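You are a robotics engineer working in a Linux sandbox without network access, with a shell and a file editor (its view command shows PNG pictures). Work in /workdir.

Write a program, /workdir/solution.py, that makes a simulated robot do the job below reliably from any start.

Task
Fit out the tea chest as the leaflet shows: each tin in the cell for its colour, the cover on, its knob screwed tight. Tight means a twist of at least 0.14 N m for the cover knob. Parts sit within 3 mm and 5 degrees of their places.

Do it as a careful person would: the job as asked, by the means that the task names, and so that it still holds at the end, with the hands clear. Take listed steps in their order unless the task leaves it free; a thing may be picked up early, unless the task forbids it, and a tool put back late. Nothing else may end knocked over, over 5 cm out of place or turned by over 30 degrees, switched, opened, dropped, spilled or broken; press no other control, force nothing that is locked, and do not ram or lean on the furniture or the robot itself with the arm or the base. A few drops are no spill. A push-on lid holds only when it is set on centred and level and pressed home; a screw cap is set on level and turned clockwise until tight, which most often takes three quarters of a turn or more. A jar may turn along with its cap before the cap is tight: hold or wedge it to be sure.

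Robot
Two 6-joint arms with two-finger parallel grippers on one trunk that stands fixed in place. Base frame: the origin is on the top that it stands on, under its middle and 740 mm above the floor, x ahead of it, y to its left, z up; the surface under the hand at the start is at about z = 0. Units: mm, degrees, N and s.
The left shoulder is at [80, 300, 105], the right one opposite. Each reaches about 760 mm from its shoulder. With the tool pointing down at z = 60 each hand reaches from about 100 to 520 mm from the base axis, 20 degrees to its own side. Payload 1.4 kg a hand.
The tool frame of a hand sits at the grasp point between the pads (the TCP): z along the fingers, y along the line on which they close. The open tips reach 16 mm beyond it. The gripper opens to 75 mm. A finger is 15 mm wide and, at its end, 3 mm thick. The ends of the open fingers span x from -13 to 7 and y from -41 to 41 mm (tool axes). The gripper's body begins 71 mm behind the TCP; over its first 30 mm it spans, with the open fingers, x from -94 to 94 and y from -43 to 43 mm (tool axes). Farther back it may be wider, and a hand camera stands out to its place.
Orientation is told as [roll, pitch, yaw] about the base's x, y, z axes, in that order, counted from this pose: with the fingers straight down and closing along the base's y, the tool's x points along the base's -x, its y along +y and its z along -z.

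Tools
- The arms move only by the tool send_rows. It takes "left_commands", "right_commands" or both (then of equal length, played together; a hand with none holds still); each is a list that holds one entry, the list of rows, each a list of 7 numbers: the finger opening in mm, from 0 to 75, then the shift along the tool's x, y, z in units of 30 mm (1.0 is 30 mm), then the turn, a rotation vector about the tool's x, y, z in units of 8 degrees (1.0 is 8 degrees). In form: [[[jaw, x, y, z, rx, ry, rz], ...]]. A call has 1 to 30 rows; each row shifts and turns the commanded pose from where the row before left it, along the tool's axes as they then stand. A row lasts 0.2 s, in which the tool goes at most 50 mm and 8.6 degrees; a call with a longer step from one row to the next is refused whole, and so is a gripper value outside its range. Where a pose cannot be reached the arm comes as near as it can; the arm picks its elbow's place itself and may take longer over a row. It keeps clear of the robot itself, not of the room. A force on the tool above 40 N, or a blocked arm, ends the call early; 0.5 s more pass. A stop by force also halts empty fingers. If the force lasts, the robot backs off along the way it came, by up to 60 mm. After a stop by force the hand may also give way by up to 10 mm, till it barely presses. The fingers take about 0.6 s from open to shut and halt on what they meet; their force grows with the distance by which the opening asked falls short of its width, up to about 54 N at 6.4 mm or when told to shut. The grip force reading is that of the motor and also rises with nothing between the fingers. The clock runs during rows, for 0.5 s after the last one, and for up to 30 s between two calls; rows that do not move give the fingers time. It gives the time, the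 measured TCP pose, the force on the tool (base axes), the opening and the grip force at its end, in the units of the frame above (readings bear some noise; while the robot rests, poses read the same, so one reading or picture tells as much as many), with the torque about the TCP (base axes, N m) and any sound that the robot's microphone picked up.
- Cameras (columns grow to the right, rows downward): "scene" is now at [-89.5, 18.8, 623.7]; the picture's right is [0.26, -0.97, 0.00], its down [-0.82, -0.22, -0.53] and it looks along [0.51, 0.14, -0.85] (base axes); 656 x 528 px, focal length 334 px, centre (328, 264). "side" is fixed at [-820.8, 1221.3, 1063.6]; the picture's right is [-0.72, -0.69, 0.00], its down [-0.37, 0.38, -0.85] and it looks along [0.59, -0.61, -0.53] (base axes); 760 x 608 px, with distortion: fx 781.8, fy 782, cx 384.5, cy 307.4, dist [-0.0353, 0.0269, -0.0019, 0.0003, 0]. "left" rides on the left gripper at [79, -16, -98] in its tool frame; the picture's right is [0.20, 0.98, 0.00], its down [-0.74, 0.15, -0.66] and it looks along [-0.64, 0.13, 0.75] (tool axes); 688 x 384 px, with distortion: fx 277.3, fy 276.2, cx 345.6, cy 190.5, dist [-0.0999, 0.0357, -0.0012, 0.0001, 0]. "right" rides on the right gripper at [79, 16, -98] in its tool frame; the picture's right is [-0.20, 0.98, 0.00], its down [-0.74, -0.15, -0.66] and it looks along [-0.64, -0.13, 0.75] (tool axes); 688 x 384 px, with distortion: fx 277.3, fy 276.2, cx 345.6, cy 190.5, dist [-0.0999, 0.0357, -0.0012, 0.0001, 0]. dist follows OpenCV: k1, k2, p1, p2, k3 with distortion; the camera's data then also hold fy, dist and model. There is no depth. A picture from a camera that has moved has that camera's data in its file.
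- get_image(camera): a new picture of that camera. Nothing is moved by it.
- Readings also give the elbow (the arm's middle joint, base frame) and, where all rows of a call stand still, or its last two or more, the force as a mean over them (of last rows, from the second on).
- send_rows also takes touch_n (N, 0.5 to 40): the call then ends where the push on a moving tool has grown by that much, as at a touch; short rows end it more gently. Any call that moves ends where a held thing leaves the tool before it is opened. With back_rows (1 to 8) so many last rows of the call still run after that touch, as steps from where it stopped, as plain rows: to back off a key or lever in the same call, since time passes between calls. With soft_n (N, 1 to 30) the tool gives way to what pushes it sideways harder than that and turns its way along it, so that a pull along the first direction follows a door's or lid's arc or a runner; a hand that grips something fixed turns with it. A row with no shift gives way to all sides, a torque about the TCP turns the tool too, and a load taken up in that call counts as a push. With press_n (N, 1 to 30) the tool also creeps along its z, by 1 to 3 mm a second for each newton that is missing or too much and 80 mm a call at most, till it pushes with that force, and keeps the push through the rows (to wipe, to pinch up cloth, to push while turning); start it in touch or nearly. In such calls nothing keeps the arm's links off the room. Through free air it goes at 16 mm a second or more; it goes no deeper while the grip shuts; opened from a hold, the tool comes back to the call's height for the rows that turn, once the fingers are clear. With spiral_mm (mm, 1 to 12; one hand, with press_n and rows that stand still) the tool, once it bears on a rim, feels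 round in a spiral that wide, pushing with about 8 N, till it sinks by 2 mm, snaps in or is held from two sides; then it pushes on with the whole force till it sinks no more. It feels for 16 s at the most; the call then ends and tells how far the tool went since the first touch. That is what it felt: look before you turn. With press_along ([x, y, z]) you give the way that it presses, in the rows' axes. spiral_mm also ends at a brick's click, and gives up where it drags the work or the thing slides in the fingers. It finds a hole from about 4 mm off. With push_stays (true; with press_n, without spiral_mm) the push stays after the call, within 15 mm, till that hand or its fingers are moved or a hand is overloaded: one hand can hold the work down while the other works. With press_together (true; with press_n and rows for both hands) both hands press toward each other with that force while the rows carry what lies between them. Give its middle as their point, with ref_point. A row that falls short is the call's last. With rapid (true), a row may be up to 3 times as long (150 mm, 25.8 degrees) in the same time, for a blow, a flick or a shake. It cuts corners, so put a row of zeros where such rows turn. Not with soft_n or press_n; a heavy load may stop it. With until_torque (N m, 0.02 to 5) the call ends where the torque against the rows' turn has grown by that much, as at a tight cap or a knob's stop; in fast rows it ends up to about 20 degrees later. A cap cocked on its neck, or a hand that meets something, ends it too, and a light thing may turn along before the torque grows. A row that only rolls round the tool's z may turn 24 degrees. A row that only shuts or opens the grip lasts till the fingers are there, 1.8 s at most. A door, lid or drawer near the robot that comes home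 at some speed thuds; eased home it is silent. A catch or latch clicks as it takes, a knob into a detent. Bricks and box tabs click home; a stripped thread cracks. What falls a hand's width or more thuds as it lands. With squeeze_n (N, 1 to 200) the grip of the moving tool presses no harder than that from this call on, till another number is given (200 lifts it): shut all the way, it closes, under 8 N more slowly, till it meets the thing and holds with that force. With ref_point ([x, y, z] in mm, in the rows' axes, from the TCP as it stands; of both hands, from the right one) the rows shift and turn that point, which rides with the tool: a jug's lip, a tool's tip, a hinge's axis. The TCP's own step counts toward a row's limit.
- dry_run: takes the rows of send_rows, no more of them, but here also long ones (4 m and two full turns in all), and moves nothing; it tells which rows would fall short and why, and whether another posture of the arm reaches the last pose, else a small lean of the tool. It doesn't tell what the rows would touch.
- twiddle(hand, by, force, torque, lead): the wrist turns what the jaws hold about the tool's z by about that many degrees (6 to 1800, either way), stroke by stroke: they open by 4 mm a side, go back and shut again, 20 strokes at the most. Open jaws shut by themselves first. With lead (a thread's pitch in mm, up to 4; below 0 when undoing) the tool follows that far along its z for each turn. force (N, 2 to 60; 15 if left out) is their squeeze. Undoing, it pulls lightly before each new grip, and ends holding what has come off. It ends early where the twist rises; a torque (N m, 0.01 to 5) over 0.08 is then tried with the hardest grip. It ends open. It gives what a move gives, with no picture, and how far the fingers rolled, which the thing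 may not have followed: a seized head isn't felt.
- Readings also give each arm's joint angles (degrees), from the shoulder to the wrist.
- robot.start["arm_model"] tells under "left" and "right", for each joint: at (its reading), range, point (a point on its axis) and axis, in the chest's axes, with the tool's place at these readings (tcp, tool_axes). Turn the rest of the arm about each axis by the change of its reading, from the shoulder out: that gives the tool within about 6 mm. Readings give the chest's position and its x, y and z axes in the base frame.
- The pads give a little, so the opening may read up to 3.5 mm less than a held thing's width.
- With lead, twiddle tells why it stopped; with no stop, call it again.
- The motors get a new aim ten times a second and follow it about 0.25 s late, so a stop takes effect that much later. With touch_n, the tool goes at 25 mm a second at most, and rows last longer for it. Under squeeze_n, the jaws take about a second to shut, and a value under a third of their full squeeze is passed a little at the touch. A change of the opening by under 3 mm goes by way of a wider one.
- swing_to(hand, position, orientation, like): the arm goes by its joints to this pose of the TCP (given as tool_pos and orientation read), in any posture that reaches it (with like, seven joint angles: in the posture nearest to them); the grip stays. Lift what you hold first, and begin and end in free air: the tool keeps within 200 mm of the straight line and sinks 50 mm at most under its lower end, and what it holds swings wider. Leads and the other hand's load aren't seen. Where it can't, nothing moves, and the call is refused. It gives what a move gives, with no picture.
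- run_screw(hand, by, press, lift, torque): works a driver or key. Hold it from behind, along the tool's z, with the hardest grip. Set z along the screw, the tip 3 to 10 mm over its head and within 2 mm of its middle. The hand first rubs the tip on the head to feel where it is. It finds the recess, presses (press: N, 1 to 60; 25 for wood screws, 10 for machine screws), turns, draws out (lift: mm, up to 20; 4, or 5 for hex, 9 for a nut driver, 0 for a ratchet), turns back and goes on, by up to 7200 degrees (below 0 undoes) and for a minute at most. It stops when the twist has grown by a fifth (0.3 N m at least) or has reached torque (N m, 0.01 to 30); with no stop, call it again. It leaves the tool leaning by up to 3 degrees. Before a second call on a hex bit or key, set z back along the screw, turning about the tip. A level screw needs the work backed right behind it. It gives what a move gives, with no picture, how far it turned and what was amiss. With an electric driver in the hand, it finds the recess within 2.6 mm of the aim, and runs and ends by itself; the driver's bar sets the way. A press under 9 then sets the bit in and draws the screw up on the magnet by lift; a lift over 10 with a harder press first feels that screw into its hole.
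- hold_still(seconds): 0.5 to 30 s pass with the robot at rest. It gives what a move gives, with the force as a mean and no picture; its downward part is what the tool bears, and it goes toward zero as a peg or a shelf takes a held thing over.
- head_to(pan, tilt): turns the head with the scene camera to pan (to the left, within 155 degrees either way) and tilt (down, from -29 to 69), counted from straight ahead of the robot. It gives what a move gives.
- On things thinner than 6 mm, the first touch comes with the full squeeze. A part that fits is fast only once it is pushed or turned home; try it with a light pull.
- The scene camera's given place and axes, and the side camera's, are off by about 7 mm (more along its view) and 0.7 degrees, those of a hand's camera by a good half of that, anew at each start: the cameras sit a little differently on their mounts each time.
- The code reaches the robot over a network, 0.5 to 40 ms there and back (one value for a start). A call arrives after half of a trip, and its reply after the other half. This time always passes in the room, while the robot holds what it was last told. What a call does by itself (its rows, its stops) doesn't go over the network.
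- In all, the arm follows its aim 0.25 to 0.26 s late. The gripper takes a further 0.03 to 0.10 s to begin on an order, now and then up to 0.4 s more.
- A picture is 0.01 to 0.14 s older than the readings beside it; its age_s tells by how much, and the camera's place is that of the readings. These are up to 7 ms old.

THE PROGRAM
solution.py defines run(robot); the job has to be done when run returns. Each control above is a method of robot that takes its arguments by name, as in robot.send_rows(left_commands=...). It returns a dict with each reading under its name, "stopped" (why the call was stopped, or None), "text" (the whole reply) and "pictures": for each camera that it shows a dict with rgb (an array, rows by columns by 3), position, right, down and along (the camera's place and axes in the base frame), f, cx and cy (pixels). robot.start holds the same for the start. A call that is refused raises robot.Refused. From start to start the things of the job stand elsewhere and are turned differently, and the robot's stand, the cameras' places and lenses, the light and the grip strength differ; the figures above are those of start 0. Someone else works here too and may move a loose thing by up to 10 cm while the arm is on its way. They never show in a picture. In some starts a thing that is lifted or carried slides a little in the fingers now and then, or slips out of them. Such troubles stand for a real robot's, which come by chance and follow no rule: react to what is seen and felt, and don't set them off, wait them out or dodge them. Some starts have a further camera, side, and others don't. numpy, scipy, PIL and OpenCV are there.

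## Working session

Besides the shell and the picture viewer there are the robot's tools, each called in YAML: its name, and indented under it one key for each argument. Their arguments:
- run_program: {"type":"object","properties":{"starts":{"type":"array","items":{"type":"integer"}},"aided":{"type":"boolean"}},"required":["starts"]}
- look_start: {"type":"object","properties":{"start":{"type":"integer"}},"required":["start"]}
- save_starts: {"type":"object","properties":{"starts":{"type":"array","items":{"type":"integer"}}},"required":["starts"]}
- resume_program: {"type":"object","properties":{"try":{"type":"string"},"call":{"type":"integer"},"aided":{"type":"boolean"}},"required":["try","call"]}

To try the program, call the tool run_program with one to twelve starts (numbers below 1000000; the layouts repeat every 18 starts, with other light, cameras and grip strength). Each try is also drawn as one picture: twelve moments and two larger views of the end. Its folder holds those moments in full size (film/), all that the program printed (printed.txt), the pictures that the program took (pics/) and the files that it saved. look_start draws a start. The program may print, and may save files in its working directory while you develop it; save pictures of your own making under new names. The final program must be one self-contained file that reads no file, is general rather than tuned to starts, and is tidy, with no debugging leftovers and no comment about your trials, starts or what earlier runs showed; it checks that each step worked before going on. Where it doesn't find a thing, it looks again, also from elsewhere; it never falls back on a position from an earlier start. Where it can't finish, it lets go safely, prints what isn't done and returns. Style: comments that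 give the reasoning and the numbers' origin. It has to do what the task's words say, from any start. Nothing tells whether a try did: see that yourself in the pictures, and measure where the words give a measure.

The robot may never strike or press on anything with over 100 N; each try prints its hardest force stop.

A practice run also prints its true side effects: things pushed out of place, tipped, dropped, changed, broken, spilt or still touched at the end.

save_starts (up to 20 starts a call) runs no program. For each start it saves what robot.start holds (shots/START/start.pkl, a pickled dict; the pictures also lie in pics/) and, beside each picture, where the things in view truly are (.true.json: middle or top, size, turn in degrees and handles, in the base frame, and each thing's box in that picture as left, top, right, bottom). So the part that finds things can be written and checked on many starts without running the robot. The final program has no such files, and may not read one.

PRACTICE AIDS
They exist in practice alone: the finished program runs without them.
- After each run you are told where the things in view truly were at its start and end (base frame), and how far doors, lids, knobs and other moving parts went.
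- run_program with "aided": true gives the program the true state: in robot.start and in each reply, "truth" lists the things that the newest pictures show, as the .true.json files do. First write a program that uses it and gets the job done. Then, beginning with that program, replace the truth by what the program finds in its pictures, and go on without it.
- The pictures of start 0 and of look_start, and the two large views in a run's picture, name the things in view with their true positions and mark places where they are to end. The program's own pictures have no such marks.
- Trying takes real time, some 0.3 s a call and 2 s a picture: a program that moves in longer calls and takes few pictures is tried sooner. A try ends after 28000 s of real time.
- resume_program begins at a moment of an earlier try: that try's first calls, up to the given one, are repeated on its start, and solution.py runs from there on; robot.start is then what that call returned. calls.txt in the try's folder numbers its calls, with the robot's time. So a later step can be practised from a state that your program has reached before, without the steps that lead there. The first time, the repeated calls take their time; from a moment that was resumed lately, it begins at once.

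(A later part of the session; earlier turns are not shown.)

run_program:
  starts: [149,152,146,163,173,177]
  aided: true

```text
start 149: the program ran to its end; ended at 1243 s after 797 calls; force stops 0; side effects: none; picture: runs/042_start149/film.png
truly, at the start (base frame, mm): long divider middle [478.0, 15.0, 27.0], turned -90.0 degrees; short divider middle [248.0, 315.0, 27.0], turned -90.0 degrees; short divider middle [293.0, 315.0, 27.0], turned -90.0 degrees; short divider middle [338.0, 315.0, 27.0], turned -90.0 degrees; breakfast tea tin middle [372.0, -159.0, 43.0], turned -110.0 degrees; ginger tea tin middle [211.0, -121.0, 43.0], turned 80.0 degrees; lemon tea tin middle [116.0, -191.0, 35.0], turned -79.0 degrees; mint tea tin middle [256.0, -260.0, 43.0], turned -163.0 degrees; jasmine tea tin middle [268.0, -469.0, 24.0], turned -176.0 degrees; earl grey tea tin middle [481.0, -293.0, 43.0], turned 93.0 degrees; berry tea tin middle [156.0, -290.0, 35.0], turned -123.0 degrees; assam tea tin middle [453.0, -366.0, 43.0], turned -68.0 degrees; chest cover middle [519.0, 369.0, 56.0], turned -35.0 degrees; cover knob middle [132.0, 262.0, 16.0], turned 150.0 degrees; prep board middle [363.0, 15.0, 11.0], turned -90.0 degrees; tea chest middle [338.0, 15.0, 33.0], turned -90.0 degrees
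truly, at the end (base frame, mm): long divider middle [338.0, 15.0, 37.0], turned -90.0 degrees; short divider middle [338.0, 15.0, 37.0], turned 180.0 degrees; short divider middle [338.0, 71.0, 37.0], turned 180.0 degrees; short divider middle [338.0, -41.0, 37.0], turned 180.0 degrees; breakfast tea tin middle [367.0, 100.0, 53.0], turned 148.0 degrees; ginger tea tin middle [366.0, 44.0, 53.0], turned 98.0 degrees; lemon tea tin middle [366.0, -13.0, 53.0], turned -175.0 degrees; mint tea tin middle [366.0, -68.0, 53.0], turned 3.0 degrees; jasmine tea tin middle [310.0, 98.0, 53.0], turned -91.0 degrees; earl grey tea tin middle [311.0, 43.0, 53.0], turned 99.0 degrees; berry tea tin middle [310.0, -12.0, 53.0], turned -133.0 degrees; assam tea tin middle [310.0, -69.0, 53.0], turned -22.0 degrees; chest cover middle [338.0, 16.0, 66.0], turned -91.0 degrees; cover knob middle [338.0, 16.0, 117.0], turned 7.0 degrees; tea chest middle [338.0, 15.0, 33.0], turned -90.0 degrees; prep board middle [363.0, 15.0, 11.0], turned -90.0 degrees

start 152: the program ran to its end; ended at 1378 s after 929 calls; force stops 0; side effects: none; picture: runs/042_start152/film.png
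truly, at the start (base frame, mm): long divider middle [478.0, -85.0, 27.0], turned -90.0 degrees; short divider middle [248.0, 215.0, 27.0], turned -90.0 degrees; short divider middle [293.0, 215.0, 27.0], turned -90.0 degrees; short divider middle [338.0, 215.0, 27.0], turned -90.0 degrees; breakfast tea tin middle [156.0, -296.0, 35.0], turned 164.0 degrees; ginger tea tin middle [461.0, -277.0, 43.0], turned -85.0 degrees; lemon tea tin middle [352.0, -374.0, 43.0], turned -53.0 degrees; mint tea tin middle [368.0, -567.0, 24.0], turned -180.0 degrees; jasmine tea tin middle [182.0, -94.0, 39.0], turned -121.0 degrees; earl grey tea tin middle [567.0, -400.0, 24.0], turned -93.0 degrees; berry tea tin middle [445.0, -487.0, 43.0], turned 173.0 degrees; assam tea tin middle [122.0, -195.0, 35.0], turned 104.0 degrees; chest cover middle [534.0, 248.0, 55.0], turned 4.0 degrees; cover knob middle [205.0, 108.0, 24.0], turned -156.0 degrees; prep board middle [363.0, -85.0, 11.0], turned -90.0 degrees; tea chest middle [338.0, -85.0, 33.0], turned -90.0 degrees
truly, at the end (base frame, mm): long divider middle [337.0, -88.0, 37.0], turned -90.0 degrees; short divider middle [337.0, -144.0, 37.0], turned 179.0 degrees; short divider middle [338.0, -32.0, 37.0], turned 0.0 degrees; short divider middle [338.0, -88.0, 37.0], turned 0.0 degrees; breakfast tea tin middle [366.0, -4.0, 53.0], turned -6.0 degrees; ginger tea tin middle [365.0, -59.0, 53.0], turned -19.0 degrees; lemon tea tin middle [366.0, -115.0, 53.0], turned -19.0 degrees; mint tea tin middle [364.0, -171.0, 53.0], turned -26.0 degrees; jasmine tea tin middle [310.0, -5.0, 53.0], turned 26.0 degrees; earl grey tea tin middle [310.0, -59.0, 53.0], turned -137.0 degrees; berry tea tin middle [309.0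, -115.0, 53.0], turned 167.0 degrees; assam tea tin middle [308.0, -171.0, 53.0], turned 60.0 degrees; chest cover middle [338.0, -88.0, 66.0], turned -91.0 degrees; cover knob middle [338.0, -88.0, 117.0], turned 155.0 degrees; tea chest middle [338.0, -88.0, 33.0], turned -90.0 degrees; prep board middle [363.0, -85.0, 11.0], turned -90.0 degrees
Setback in the step for the mint tin: the right arm doesn't come to its aim.
Setback in the step for the mint tin: the right arm doesn't come to its aim.
Setback in the step for the mint tin: the right arm doesn't come to its aim.

start 146: the program ran to its end; ended at 1074 s after 735 calls; force stops 0; side effects: none; picture: runs/042_start146/film.png
truly, at the start (base frame, mm): long divider middle [478.0, -185.0, 27.0], turned -90.0 degrees; short divider middle [248.0, 115.0, 27.0], turned -90.0 degrees; short divider middle [293.0, 115.0, 27.0], turned -90.0 degrees; short divider middle [338.0, 115.0, 27.0], turned -90.0 degrees; breakfast tea tin middle [427.0, -544.0, 43.0], turned 105.0 degrees; ginger tea tin middle [215.0, -332.0, 43.0], turned -119.0 degrees; lemon tea tin middle [153.0, -605.0, 24.0], turned 88.0 degrees; mint tea tin middle [315.0, -571.0, 43.0], turned 118.0 degrees; jasmine tea tin middle [515.0, -482.0, 43.0], turned -5.0 degrees; earl grey tea tin middle [155.0, -512.0, 24.0], turned 89.0 degrees; berry tea tin middle [257.0, -413.0, 43.0], turned 38.0 degrees; assam tea tin middle [415.0, -453.0, 43.0], turned -27.0 degrees; chest cover middle [443.0, 107.0, 56.0], turned -90.0 degrees; cover knob middle [86.0, -91.0, 16.0], turned 54.0 degrees; sugar pot lid middle [255.0, 567.0, 15.0], turned -90.0 degrees; tea chest middle [338.0, -185.0, 33.0], turned -90.0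 degrees
truly, at the end (base frame, mm): long divider middle [338.0, -185.0, 37.0], turned 90.0 degrees; short divider middle [338.0, -185.0, 37.0], turned 180.0 degrees; short divider middle [337.0, -129.0, 37.0], turned 179.0 degrees; short divider middle [337.0, -241.0, 37.0], turned 180.0 degrees; breakfast tea tin middle [365.0, -102.0, 53.0], turned -168.0 degrees; ginger tea tin middle [367.0, -157.0, 53.0], turned 7.0 degrees; lemon tea tin middle [365.0, -212.0, 53.0], turned -16.0 degrees; mint tea tin middle [365.0, -269.0, 53.0], turned 110.0 degrees; jasmine tea tin middle [310.0, -102.0, 53.0], turned 53.0 degrees; earl grey tea tin middle [310.0, -158.0, 53.0], turned -1.0 degrees; berry tea tin middle [308.0, -213.0, 53.0], turned 3.0 degrees; assam tea tin middle [309.0, -268.0, 53.0], turned -48.0 degrees; chest cover middle [338.0, -185.0, 66.0], turned -91.0 degrees; cover knob middle [338.0, -185.0, 117.0], turned 37.0 degrees; tea chest middle [338.0, -185.0, 33.0], turned -90.0 degrees; prep board middle [363.0, -185.0, 11.0], turned -90.0 degrees

start 163: the program ran to its end; ended at 1137 s after 769 calls; force stops 0; side effects: none; picture: runs/042_start163/film.png
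truly, at the start (base frame, mm): long divider middle [478.0, 115.0, 27.0], turned -90.0 degrees; short divider middle [248.0, 415.0, 27.0], turned -90.0 degrees; short divider middle [293.0, 415.0, 27.0], turned -90.0 degrees; short divider middle [338.0, 415.0, 27.0], turned -90.0 degrees; breakfast tea tin middle [450.0, -247.0, 43.0], turned 13.0 degrees; ginger tea tin middle [185.0, 255.0, 40.0], turned -68.0 degrees; lemon tea tin middle [364.0, -136.0, 43.0], turned 100.0 degrees; mint tea tin middle [182.0, -133.0, 39.0], turned -102.0 degrees; jasmine tea tin middle [150.0, -319.0, 24.0], turned -82.0 degrees; earl grey tea tin middle [364.0, -377.0, 35.0], turned -32.0 degrees; berry tea tin middle [286.0, -241.0, 43.0], turned 87.0 degrees; assam tea tin middle [620.0, -171.0, 35.0], turned 86.0 degrees; chest cover middle [443.0, 407.0, 56.0], turned -90.0 degrees; cover knob middle [218.0, 53.0, 24.0], turned 63.0 degrees; sugar pot lid middle [255.0, 867.0, 15.0], turned -90.0 degrees; sugar pot middle [155.0, 867.0, 26.0], turned -125.0 degrees
truly, at the end (base frame, mm): long divider middle [338.0, 114.0, 37.0], turned -90.0 degrees; short divider middle [338.0, 114.0, 37.0], turned -180.0 degrees; short divider middle [338.0, 170.0, 37.0], turned -180.0 degrees; short divider middle [337.0, 59.0, 37.0], turned -180.0 degrees; breakfast tea tin middle [386.0, -377.0, 24.0], turned -142.0 degrees; ginger tea tin middle [185.0, 255.0, 39.0], turned -68.0 degrees; lemon tea tin middle [364.0, -136.0, 43.0], turned 100.0 degrees; mint tea tin middle [182.0, -133.0, 39.0], turned -102.0 degrees; jasmine tea tin middle [150.0, -319.0, 24.0], turned -82.0 degrees; earl grey tea tin middle [341.0, -397.0, 35.0], turned -6.0 degrees; berry tea tin middle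 [286.0, -241.0, 43.0], turned 87.0 degrees; assam tea tin middle [620.0, -171.0, 35.0], turned 86.0 degrees; chest cover middle [443.0, 407.0, 56.0], turned -90.0 degrees; cover knob middle [218.0, 53.0, 24.0], turned 63.0 degrees; tea chest middle [338.0, 115.0, 33.0], turned -90.0 degrees; prep board middle [363.0, 115.0, 11.0], turned -90.0 degrees
Setback in the step for the long divider: the long divider doesn't go all the way down.
Setback in the step for the breakfast tin: the breakfast tin has slipped out of the fingers.
Setback in the step for the breakfast tin: the breakfast tin isn't where it was expected.
Setback in the step for the breakfast tin: the breakfast tin isn't where it was expected.

start 173: the program ran to its end; ended at 1166 s after 786 calls; force stops 0; side effects: none; picture: runs/042_start173/film.png
truly, at the start (base frame, mm): long divider middle [478.0, -35.0, 27.0], turned -90.0 degrees; short divider middle [248.0, 265.0, 27.0], turned -90.0 degrees; short divider middle [293.0, 265.0, 27.0], turned -90.0 degrees; short divider middle [338.0, 265.0, 27.0], turned -90.0 degrees; breakfast tea tin middle [436.0, -403.0, 43.0], turned 99.0 degrees; ginger tea tin middle [466.0, -267.0, 43.0], turned 15.0 degrees; lemon tea tin middle [210.0, -82.0, 43.0], turned -35.0 degrees; mint tea tin middle [61.0, -138.0, 35.0], turned 56.0 degrees; jasmine tea tin middle [154.0, -163.0, 24.0], turned 93.0 degrees; earl grey tea tin middle [376.0, -227.0, 43.0], turned -45.0 degrees; berry tea tin middle [340.0, -402.0, 43.0], turned 152.0 degrees; assam tea tin middle [207.0, -482.0, 40.0], turned 13.0 degrees; chest cover middle [458.0, 318.0, 56.0], turned -89.0 degrees; cover knob middle [231.0, 138.0, 24.0], turned -34.0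 degrees; tea chest middle [338.0, -35.0, 33.0], turned -90.0 degrees; prep board middle [363.0, -35.0, 11.0], turned -90.0 degrees
truly, at the end (base frame, mm): long divider middle [338.0, -35.0, 37.0], turned -90.0 degrees; short divider middle [338.0, -35.0, 37.0], turned 0.0 degrees; short divider middle [339.0, 21.0, 37.0], turned 0.0 degrees; short divider middle [338.0, -91.0, 37.0], turned 0.0 degrees; breakfast tea tin middle [366.0, 49.0, 53.0], turned 169.0 degrees; ginger tea tin middle [365.0, -7.0, 53.0], turned 76.0 degrees; lemon tea tin middle [366.0, -63.0, 53.0], turned -31.0 degrees; mint tea tin middle [367.0, -119.0, 53.0], turned -52.0 degrees; jasmine tea tin middle [309.0, 48.0, 53.0], turned -176.0 degrees; earl grey tea tin middle [311.0, -8.0, 53.0], turned 55.0 degrees; berry tea tin middle [310.0, -64.0, 53.0], turned -139.0 degrees; assam tea tin middle [309.0, -120.0, 53.0], turned -132.0 degrees; chest cover middle [338.0, -35.0, 66.0], turned -91.0 degrees; cover knob middle [338.0, -35.0, 117.0], turned -87.0 degrees; tea chest middle [338.0, -35.0, 33.0], turned -90.0 degrees; prep board middle [363.0, -35.0, 11.0], turned -90.0 degrees
Setback in the step for the jasmine tin: the right arm fell short.
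Setback in the step for the knob: the knob isn't where it was expected.

start 177: the program ran to its end; ended at 1222 s after 790 calls; force stops 0; side effects: none; picture: runs/042_start177/film.png
truly, at the start (base frame, mm): long divider middle [478.0, 15.0, 27.0], turned -90.0 degrees; short divider middle [248.0, 315.0, 27.0], turned -90.0 degrees; short divider middle [293.0, 315.0, 27.0], turned -90.0 degrees; short divider middle [338.0, 315.0, 27.0], turned -90.0 degrees; breakfast tea tin middle [75.0, -139.0, 35.0], turned -180.0 degrees; ginger tea tin middle [153.0, -11.0, 24.0], turned 90.0 degrees; lemon tea tin middle [316.0, -262.0, 43.0], turned 159.0 degrees; mint tea tin middle [418.0, -462.0, 24.0], turned 177.0 degrees; jasmine tea tin middle [140.0, -123.0, 35.0], turned 95.0 degrees; earl grey tea tin middle [477.0, -163.0, 43.0], turned 168.0 degrees; berry tea tin middle [513.0, -289.0, 43.0], turned 177.0 degrees; assam tea tin middle [263.0, -164.0, 43.0], turned 73.0 degrees; chest cover middle [443.0, 307.0, 56.0], turned -90.0 degrees; cover knob middle [210.0, 109.0, 24.0], turned -69.0 degrees; prep board middle [363.0, 15.0, 11.0], turned -90.0 degrees; tea chest middle [338.0, 15.0, 33.0], turned -90.0 degrees
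truly, at the end (base frame, mm): long divider middle [338.0, 15.0, 37.0], turned -90.0 degrees; short divider middle [338.0, 15.0, 37.0], turned 0.0 degrees; short divider middle [338.0, 70.0, 37.0], turned 0.0 degrees; short divider middle [338.0, -42.0, 37.0], turned 0.0 degrees; breakfast tea tin middle [366.0, 98.0, 53.0], turned -119.0 degrees; ginger tea tin middle [367.0, 42.0, 53.0], turned 51.0 degrees; lemon tea tin middle [366.0, -13.0, 53.0], turned -104.0 degrees; mint tea tin middle [367.0, -69.0, 53.0], turned 41.0 degrees; jasmine tea tin middle [310.0, 99.0, 53.0], turned 138.0 degrees; earl grey tea tin middle [310.0, 43.0, 53.0], turned -164.0 degrees; berry tea tin middle [310.0, -15.0, 53.0], turned -45.0 degrees; assam tea tin middle [311.0, -70.0, 53.0], turned -124.0 degrees; chest cover middle [338.0, 15.0, 66.0], turned -91.0 degrees; cover knob middle [338.0, 15.0, 117.0], turned 29.0 degrees; tea chest middle [338.0, 15.0, 33.0], turned -90.0 degrees; prep board middle [363.0, 15.0, 11.0], turned -90.0 degrees
```

```bash
cd /workdir && ./sm 042 | grep -v REPLY
```

```text
== 042_start146: [733 1071] knob real
== 042_start149: [795 1239] knob real
== 042_start152: [927 1375] knob real
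[466 650] SETBACK the right arm doesn't come to its aim [([366, -167, 63], -6, 8)]
[500 690] SETBACK the right arm doesn't come to its aim [([364, -168, 64], -19, 9)]
[529 725] SETBACK the right arm doesn't come to its aim [([364, -169, 64], -17, 9)]
== 042_start163: [370 535] short divider
[224 362] SETBACK the long divider doesn't go all the way down [([340, 114, 57], -89, 11)]
[385 553] TRUTH moved earl grey tea tin [364, -377, 35] [341, -397, 35] -6 0
[385 555] SETBACK the breakfast tin has slipped out of the fingers [([386, -377, 24], -142, 90)]
[573 834] SETBACK the breakfast tin isn't where it was expected [([386, -377, 24], -142, 90)]
[767 1132] SETBACK the breakfast tin isn't where it was expected [([386, -377, 24], -142, 90)]
[767 1132] NOT DONE the breakfast tin isn't where it was expected
== 042_start173: [784 1163] knob real
[438 592] SETBACK the right arm fell short [([154, -163, 24], 93, 90)]
[630 879] TRUTH moved cover knob [231, 138, 24] [309, 191, 22] -42 78
[632 881] SETBACK the knob isn't where it was expected [([307, 190, 21], -39, 69)]
== 042_start177: [788 1219] knob real
[397 586] confirm ginger tin False [0. 0. 0. 0. 0. 0.]
```

```bash
cd /workdir && ./rg 042_start163 375 480 220 | head -150
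```

```text
[375 543] refit breakfast tin [-3.6 0.8 -1.9 -0.3 1.1 0. ] 62 merit 0.78 share 0.78 exposed 0.79 lines 0 [0.79 0.78 0.82 0.79]
[378 545] refit breakfast tin [-0. 0.3 -0.1 -0.1 -0.2 -0. ] 60 merit 0.77 share 0.77 exposed 0.77 lines 2 [0.77 0.77 0.87 0.85]
[378 545] neighbours True lem 0.30 0.64 ear 0.00 0.00 ber 0.00 0.00 ass 0.62 0.90
[381 548] neighbours False ear 0.67 0.78 ber 1.00 0.83
[382 550] settled 0 [-1.24 -0.8 -0.92] [0.03 0.02 -0.25]
[383 551] at hold [-1.1 0.5 0.3 -0. 0.1 -0.1] 70.0
[384 553] gripped 46.8 [0.5 0.3 0.6 0. -0.1 0.2]
[385 553] TRUTH moved earl grey tea tin [364.0, -377.0, 35.0] [341.0, -397.0, 35.0] -6.0 0
[385 555] REPLY send_rows stopped in row 5 (right hand): the held thing left the tool; the commanded pose is now the measured one {'stopped in row 5 (right hand)': 'the held thing left the tool; the commanded pose is now
[385 555] SETBACK the breakfast tin has slipped out of the fingers [([386.0, -377.0, 24.0], -142.0, 90)]
[388 560] CHECKPOINT recover real 739 cpu 130 mem 379
[400 574] borne breakfast tin [396. -402. 35.] 0 [1 0] [0.82 0.15] [0.22 0. ] [1. 0.] -> 0.07
[400 574] borne breakfast tin [404. -418. 24.] 90 [1] [0.69] [0.29] [0.62] -> 0.12
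[400 574] borne breakfast tin [395. -406. 18.] 150 [1] [0.71] [0.51] [1] -> 0.36
[400 574] spot breakfast tin ('0.31', array([389., -403., 18.]), array([-0.19, -0.21, -0.96]))
[408 585] borne breakfast tin [404. -378. 35.] 0 [1 4 3 0] [0.86 0.49 0.48 0.43] [0.12 0.04 0.03 0.01] [0.48 0.04 0. 0. ] -> 0.01
[408 585] borne breakfast tin [404. -402. 24.] 90 [1 3 4] [0.71 0.45 0.36] [0.33 0.06 0.04] [0.87 0.29 0. ] -> 0.09
[408 585] borne breakfast tin [395. -406. 18.] 150 [1 3 4] [0.71 0.55 0.28] [0.51 0.41 0.26] [1. 0.36 0. ] -> 0.24
[408 585] spot breakfast tin ('0.19', array([389., -402., 17.]), array([-0.22, -0.26, -0.94]))
[421 601] borne breakfast tin [316. -349. 35.] 0 [4 1 3 5] [0.93 0.92 0.88 0.31] [0.35 0.13 0.36 0.6 ] [0.24 0. 0.2 0.64] -> 0.12
[421 601] borne breakfast tin [404. -406. 24.] 90 [1 3 4] [0.71 0.45 0.36] [0.32 0.11 0.02] [0.85 0.29 0. ] -> 0.09
[421 601] borne breakfast tin [317. -328. 78.] 150 [4 3 1 2] [1.2 1.12 1.01 0.68] [0.26 0.16 0.16 0.23] [0.18 0. 0. 0. ] -> 0.02
[421 601] spot breakfast tin ('0.12', array([319., -348., 35.]), array([0.08, -0.05, 1. ]))
[470 671] borne breakfast tin [316. -349. 35.] 0 [4 1 3 5] [0.93 0.92 0.88 0.31] [0.35 0.13 0.36 0.6 ] [0.24 0. 0.2 0.64] -> 0.12
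[470 671] borne breakfast tin [396. -422. 24.] 90 [1 3 4] [0.6 0.55 0.55] [0.35 0.12 0.31] [0.82 0. 0. ] -> 0.09
[470 671] borne breakfast tin [395. -406. 18.] 150 [1 3 4 9] [0.71 0.55 0.28 0.12] [0.51 0.41 0.26 0.42] [1. 0.36 0. 1. ] -> 0.36
[470 671] spot breakfast tin ('0.31', array([389., -402., 17.]), array([-0.22, -0.26, -0.94]))
[478 691] borne breakfast tin [392. -406. 35.] 0 [19 20 1 3] [1.11 0.97 0.64 0.59] [0.29 0.16 0.31 0.09] [0.87 0.81 0.71 0. ] -> 0.17
[478 691] borne breakfast tin [404. -414. 24.] 90 [19 20 1 3] [1.05 0.92 0.69 0.54] [0.21 0.3 0.3 0.23] [0.48 0.63 0.71 0.2 ] -> 0.16
[478 691] borne breakfast tin [395. -406. 18.] 150 [19 20 1 3] [1.04 0.92 0.7 0.47] [0.33 0.32 0.31 0.32] [0.83 0.89 0.89 0.36] -> 0.26
[478 691] spot breakfast tin ('0.21', array([392., -404., 19.]), array([-0.34, 0.43, -0.84]))
```

```bash
cd /workdir && cat src/60_bench*
```

```text
# ---------------------------------------------------------------- the workplace

Find = collections.namedtuple("Find", "merit pose")
APART = 33.0  # the robot halts its arms where their models are about 25 mm apart


class Bench:
    """What is known of the workplace, and how the arms get about and look around in it."""

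    def __init__(self, robot):
        self.robot, self.dice = robot, np.random.default_rng(1)
        self.arms = [Arm(robot, "left"), Arm(robot, "right")]
        self.chest, self.cover, self.knob = Chest(), Cover("cover"), Knob("knob")
        self.dividers = [Divider(slot) for slot in range(4)]
        self.tins = [Tin(tea) for tea in TEAS]
        self.parts = [*self.dividers, *self.tins, self.cover, self.knob]  # in the leaflet's order
        head = np.array(robot.start["pictures"]["scene"]["position"])
        self.mast = [rod("mast", 0 * Z, 75 * Z, 48), rod("mast", 60 * Z, head - [45, 0, 110], 26),
                     rod("mast", head - [45, 0, 130], head + [-20, 0, 60], 50)]
        self.worktop = Thing("worktop", frame(), [Solid((0, 0, -50), (2000, 2000, 50))])
        self.fixtures = [self.worktop, *self.mast]
        self.board = self.leaflet = self.spots = None
        self.racks, self.views, self.done = [], [], []
        self.mishaps = []   # (arm, posture) where the present step went wrong; these are shunned
        self.attempt = None  # the same for what is being tried now
        self.origin = None  # the tool's pose where the part in hand was taken
        self.fumbles = 0    # how many setbacks there have been since
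        self.sought = []    # the things that have been looked for anew in the present step
        self.vain_searches = 0  # in a row
        # While something hasn't been found, it may be anywhere, and as high as the cover's stud.
        self.unseen = [Thing("unseen", frame(), [Solid((0, 0, 0), (2000, 2000, 100))])]
        self.ceiling = True

    def place_fixtures(self):
        """The board lies under the chest, the leaflet leans behind it, and walls stand
        behind and to the right of the worktop."""
        kit = frame(self.chest.place * [1, 1, 0], self.chest.pose[:3, :3])
        self.board = Thing("board", kit, [Solid((25, 0, 0), (160, 430, BOARD_TOP))])
        self.leaflet = Thing("leaflet", nudged(kit, [196, 0, 0, 0, 30, 0]), [Solid((20, 0, 160), (20, 190, 160))])
        walls = Thing("walls", kit, [Solid((0, -720, 0), (2000, 100, 2000)), Solid((490, 0, 0), (100, 2000, 2000))])
        self.fixtures += [self.board, self.leaflet, walls]
        self.spots = self.grounded(carry(kit, np.mgrid[-410:340:4, -570:580:4, 0:1].reshape(3, -1).T))
        for thing in (self.leaflet, self.mast[0], *[arm.body()[1] for arm in self.arms]):
            self.spots = self.spots[thing.distance(self.spots + 10 * Z) > 0]

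    def grounded(self, points):
        """The points of the worktop or the board that lie under some points."""
        flat = points * [1.0, 1, 0]
        return flat + BOARD_TOP * Z * (self.board.distance(flat) < 0)[..., None]

    def things(self, *left_out):
        """The chest, parts and racks whose places are known."""
        return [thing for thing in (self.chest, *self.parts, *self.racks)
                if thing.pose is not None and thing not in left_out]

    def other(self, arm):
        return self.arms[arm is self.arms[0]]

    def obstacles(self, arm, *left_out):
        """All that may be in an arm's way, but for the other arm, which can give way."""
        feet = [piece for one in self.arms for piece in one.body()[:2]]
        return self.things(arm.load, *left_out) + self.fixtures + self.unseen * self.ceiling + feet

    # ------------------------------------------------------------ getting about

    def asides(self, arm):
        """The postures into which an arm can step aside."""
        postures = [REST + [swing, 0, 0, 0, 0, 0] for swing in (0, -25, -50, -80, 25)]
        return list(itertools.compress(postures, arm.clearances(postures, self.fixtures) > 20))

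    def elbow_room(self, arm, postures):
        """For each posture of an arm, how far the other arm can get out of its way."""
        other = self.other(arm)
        return np.max([arm.clearances(postures, other.body(aside)[2:]) for aside in self.asides(other)], 0)

    def travel(self, arm, joints):
        """Takes an arm to a posture. The other one first steps aside if it must."""
        other = self.other(arm)
        asides = [other.joints, *self.asides(other)]
        rooms = [arm.clearances([arm.joints, joints], other.body(aside)[2:]) for aside in asides]
        for aside, (now, then) in sorted(zip(asides, rooms), key=lambda pair: -min(pair[1][1], 80)):
            way = then > APART and arm.route(joints, self.obstacles(arm) + other.body(aside, 20))
            if way and aside is not other.joints:
                retreat = now > APART and other.route(aside, self.obstacles(other) + arm.body(margin=20))
                if not retreat:
                    continue
                other.move(retreat, other.pace)
            if way:
                arm.move(way, arm.pace)
                return arm.anchor()
        if joints is REST or arm.is_resting:
            raise Setback("there is no free way for the %s arm" % arm.name)
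        self.rest(arm)  # from there it leaves the other one most room to move
        return self.travel(arm, joints)

    def rest(self, arm):
        if not arm.is_resting:
            self.travel(arm, REST)

    def vantages(self, arm, target, distances, count):
        """Free postures, chosen at random, from which the hand's camera sees a point just
        past the fingertips."""
        dice, mount, found = self.dice, arm.calibration.mount(), []
        outward = heading(target - shoulder(arm.side))
        for _ in range(count):
            axes = (spin(outward * Z) @ spin([dice.uniform(-40, 40), dice.uniform(-50, 5), 0])
                    @ spin(dice.uniform(-115, 115) * Z) @ TOOL_DOWN)
            sight = axes @ mount[:3, :3] @ unit([dice.uniform(-0.3, 0.3), -0.3, 1])
            eye = target - sight * dice.uniform(*distances)
            if sight[2] < -0.6:
                joints = arm.calibration.joints(frame(eye - axes @ mount[:3, 3], axes))
                if leeway(joints) > 6 and arm.own_gap(joints) > 15:
                    found.append(joints)
        if not found:
            return np.empty((0, 6))
        cargo = carry(arm.grip, arm.load.skin()) if arm.load else None
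        room = np.minimum(arm.clearances(found, self.obstacles(arm), cargo=cargo), self.elbow_room(arm, found))
        return np.array(found)[room > 40]

    # ------------------------------------------------------------ looking

    def hand_view(self, arm):
        arm.play([arm.aim])  # lets the joints come to rest
        view = arm.view()
        view.screens += [*self.other(arm).body(), *arm.body()[:3], *self.mast, self.leaflet]
        return view

    def scene_views(self, pans=(0, 40, -40)):
        for pan in pans:
            self.robot.head_to(pan=pan, tilt=58)
            self.robot.hold_still(seconds=0.5)  # a picture is older than its camera's pose
            picture = self.robot.get_image(camera="scene")["pictures"]["scene"]
            view = View(picture)
            view.screens = [*self.arms[0].body(), *self.arms[1].body(), *self.mast[:2]]
            keep(None, view, picture)  #DEV
            yield view

    def close_views(self, target, arm=None, distances=(200, 340), count=3):
        """Hand views of a point from postures far apart, the nearest unhindered one first."""
        arms = [arm] if arm else sorted(self.arms, key=lambda one: length(target - shoulder(one.side)))
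        for arm in arms:
            postures = self.vantages(arm, target, distances, 250)
            if len(postures):
                break
        else:
            return
        mount = arm.calibration.mount()
        around = target + 22 * circle(6)
        screens = [thing for thing in self.things() if thing.distance(target) > 5] + self.mast
        hidden = np.array([np.any([thing.hides((arm.calibration.tool(joints) @ mount)[:3, 3], around, 0)
                                   | np.zeros(6, bool) for thing in screens], 0).sum() for joints in postures])
        cost = 40 * hidden + np.abs(postures - arm.joints).max(1)
        for _ in range(count):
            joints = postures[cost.argmin()]
            cost = cost + 200 * np.exp(-length(postures - joints) / 60)
            yield from self.tour(arm, [joints])

    def sweep(self, arm, count=4):
        """Takes hand views of the parts of the worktop that have been seen least."""
        points = self.spots[::97] + 30 * Z
        postures = np.vstack([self.vantages(arm, target, (260, 400), 60)
                              for target in self.dice.choice(points, 60)])
        trial, mount, gains = self.hand_view(arm), arm.calibration.mount(), []
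        seen = sum(view.sharpness(points) for view in (trial, *self.views))
        for joints in postures:
            trial.pose = arm.calibration.tool(joints) @ mount
            gains.append(trial.sharpness(points))
        chosen = []
        for _ in range(count):
            best = np.exp(-(seen + gains) / 1.5).sum(1).argmin()
            seen = seen + gains[best]
            gains[best] = 0 * seen
            chosen.append(postures[best])
        self.views += self.tour(arm, chosen)

    def tour(self, arm, postures):
        """Hand views from some postures, always going on to the nearest one."""
        while postures:
            postures.sort(key=lambda joints: -np.abs(joints - arm.joints).max())
            with contextlib.suppress(Setback):  # one view fewer does no harm
                self.travel(arm, postures.pop())
                yield self.hand_view(arm)

    def perches(self, others, near):
        """Places near a point for the middle of something that rests on or against others."""
        places = near * [1, 1, 0] + np.mgrid[-200:200:6, -200:200:6, 18:140:6].reshape(3, -1).T
        others = [other for other in others if other.distance(near * [1, 1, 0]) < 240]
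        room = np.min([other.distance(places) for other in (*others, self.leaflet)], 0)
        return places[(room > 12) & (room < 40)]

    def spot(self, part, near, radius):
        """Searches the views for a part, within a radius of a point. Gives its finds, the
        best one first."""
        others = self.things(part) + self.mast[:2]
        ground = self.spots[self.spots[:, 2] >= BOARD_TOP * (part in self.dividers)]  # racks stand on the board
        searches = [(part.rests(), ground, 0), (part.upsets(), ground, 0)]
        if part.leanings() and part.last_seen is not None:
            searches.append((part.leanings(), self.perches(others, part.last_seen), 0.05))
        finds = []
        for rests, places, handicap in searches:
            places = places[length((places - near)[:, :2]) < radius]
            if rests and len(places) and all(find.merit < part.SURE for find in finds):
                for guess in guesses_for(part, self.views, rests, places, others):
                    doubt = part.DOUBT.copy()
                    if not handicap:  # on the ground, its height is known
                        doubt[:3] += (0.5 - doubt[:3]) * guess[2, :3] ** 2
                    merit, pose = borne_out(part, self.views, guess, doubt, others)
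                    finds.append(Find(merit - handicap, pose))
        for view in self.views:
            view.matches.clear()  # they take much memory
        finds.sort(key=lambda find: -find.merit)
        note('spot', part.name, *[('%.2f' % merit, pose[:3, 3].round(), pose[:3, 2]) for merit, pose in finds[:1]])  #DEV
        return finds

    def pin_down(self, part):
        """Searches all views for a part. Doubtful finds are looked at from close by, one
        after the other, until one of them convinces."""
        best, visited = Find(part.ENOUGH, None), []
        for find in self.spot(part, 0 * Z, np.inf):
            place = carry(find.pose, part.probes.mean(0))
            if best.merit > 0.62 or find.merit < 0.2 or len(visited) == 4:
                break
            if all(length(place - other) > 70 for other in visited):
                visited.append(place)
                if find.merit < 0.68:
                    self.views += self.close_views(place, count=2)
                closer = [find] if find.merit >= 0.68 else self.spot(part, place, 70)
                best = max([best, *closer], key=lambda one: one.merit)
        part.pose = best.pose
        return part.pose is not None

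    def find(self, parts):
        """Looks from more and more places until all the parts are found."""
        for _ in range(3):
            for arm in self.arms:
                with contextlib.suppress(Setback):
                    self.rest(arm)
            self.views += self.scene_views()
            # The plainest colours come last, when all else that looks like them is known.
            parts = [part for part in sorted(parts, key=lambda one: (one is self.knob, one.colour[0] is None))
                     if not self.pin_down(part)]
            if not parts:
                break
            for arm in self.arms:
                self.sweep(arm)

    def find_again(self, part):
        """Looks for a part that has been moved or has fallen: first around its last place."""
        if part.pose is not None:
            part.last_seen, part.pose = self.grounded(part.place), None
        self.views, self.ceiling = [], True
        self.sought.append(part)
        for arm in self.arms:
            if not arm.load:
                arm.jaw = OPEN  # the fingers then hide least
        if part.last_seen is not None:
            self.views += self.close_views(part.last_seen + 30 * Z, distances=(260, 400))
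        if not (self.views and self.pin_down(part)):
            self.find([part])
        self.views, self.ceiling = [], part.pose is None
        self.vain_searches = self.vain_searches + 1 if part.pose is None else 0
        if part.pose is None:
            raise Missing(part)

    def find_chest(self):
        """Finds the chest by the coloured dots on its floor, with the head's camera."""
        places = np.mgrid[150:560:5, -500:500:5, BOARD_TOP:BOARD_TOP + 1].reshape(3, -1).T
        for swing in (0, 25):  # the second time with the hands elsewhere
            for arm in self.arms:
                arm.move([arm.lifted(arm.joints, 60), REST + [swing, 0, 0, 0, 0, 0]], 220)
            for view in self.scene_views():
                for guess in guesses_for(self.chest, [view], self.chest.rests(), places):
                    fit = Fit(self.chest, [view], guess, [5, 5, 8, 1, 1, 3])
                    note('chest', fit.pose[:3, 3], fit.merit, fit.exposed)  #DEV
                    if fit.merit > 0.4 and fit.exposed > 0.5:
                        # Its height is known, and tells how far along the line of sight it is.
                        middle = view.on_level(view.project(carry(fit.pose, 20 * Z)), BOARD_TOP + 20)[0]
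                        self.chest.pose = frame(middle - 20 * Z, spin(heading(fit.pose[:3, 0]) * Z))
                        return self.place_fixtures()
        raise Setback("the tea chest is nowhere to be seen")

    # ------------------------------------------------------------ calibrating

    def sight_chest(self, arm, view):
        """Notes how a view shows the chest, for the arm's calibration."""
        known, guess = len(arm.calibration.sightings), self.chest.pose
        if known < 3:  # the error may still be more than from dot to dot
            places = self.spots[length(self.spots - self.chest.place) < 90]
            guess = (guesses_for(self.chest, [view], self.chest.rests(), places) + [guess])[0]
        fit = Fit(self.chest, [view], guess, np.array([12, 12, 10, 2.5, 2.5, 3]) / (1 + known / 4))
        fit = Fit(self.chest, [view], fit.pose, [3, 3, 3, 1, 1, 1])
        note('sight', arm.name, change_between(self.chest.pose, fit.pose), fit.count, '%.2f' % fit.share)  #DEV
        if fit.count < 90 or fit.share < 0.7:
            return False
        weight = Calibration.weight(fit.spread, [0.3] * 3 + [0.06] * 3)
        arm.calibration.sightings.append(
            ((arm.joints, arm.lean), self.chest.pose, inverse(view.pose) @ fit.pose, weight))
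        return True

    def calibrate(self, arm):
        """Looks at the chest from postures as unlike each other as can be, and fits the
        arm's errors to what it sees of the chest and of its own fingers."""
        self.rest(self.other(arm))
        postures = self.vantages(arm, self.chest.place + 20 * Z, (220, 350), 900)
        # The first view, made with all errors still in, is the one nearest to the rest posture.
        chosen = [postures[length(postures - REST).argmin()]]
        while len(chosen) < 10:
            apart = np.min([length((postures - one) / postures.std(0)) for one in chosen], 0)
            chosen.append(postures[apart.argmax()])
        views = []
        for view in self.tour(arm, chosen):
            views.append((view, arm.joints, arm.lean))
            if self.sight_chest(arm, view):
                arm.calibration.see_fingers(view, arm.opening)
                arm.calibration.solve()
        for view, *posture in views:
            view.screens[0].pose = arm.calibration.tool(*posture)
            view.pose = view.screens[0].pose @ arm.calibration.mount()
            self.views.append(view)
        note('calibrated', arm.name, arm.calibration.values, 'misses', np.sqrt((arm.calibration.misses() ** 2).mean(1)))  #DEV

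    def survey(self):
        """Finds the chest, calibrates both arms on it, and then finds all the parts."""
        self.find_chest()
        for arm in self.arms[::-1]:
            self.calibrate(arm)
        # All places count from the chest as the scene camera saw it, a few cm off at worst.
        # The arms' feet show by how much, and the mast stands between them.
        for piece in self.mast:
            piece.pose[:2, 3] += np.mean([arm.calibration.values[6:8] for arm in self.arms], 0)
        for arm in self.arms:
            self.sweep(arm)
            self.rest(arm)
        self.find(self.parts)
        self.views, self.ceiling = [], False
```

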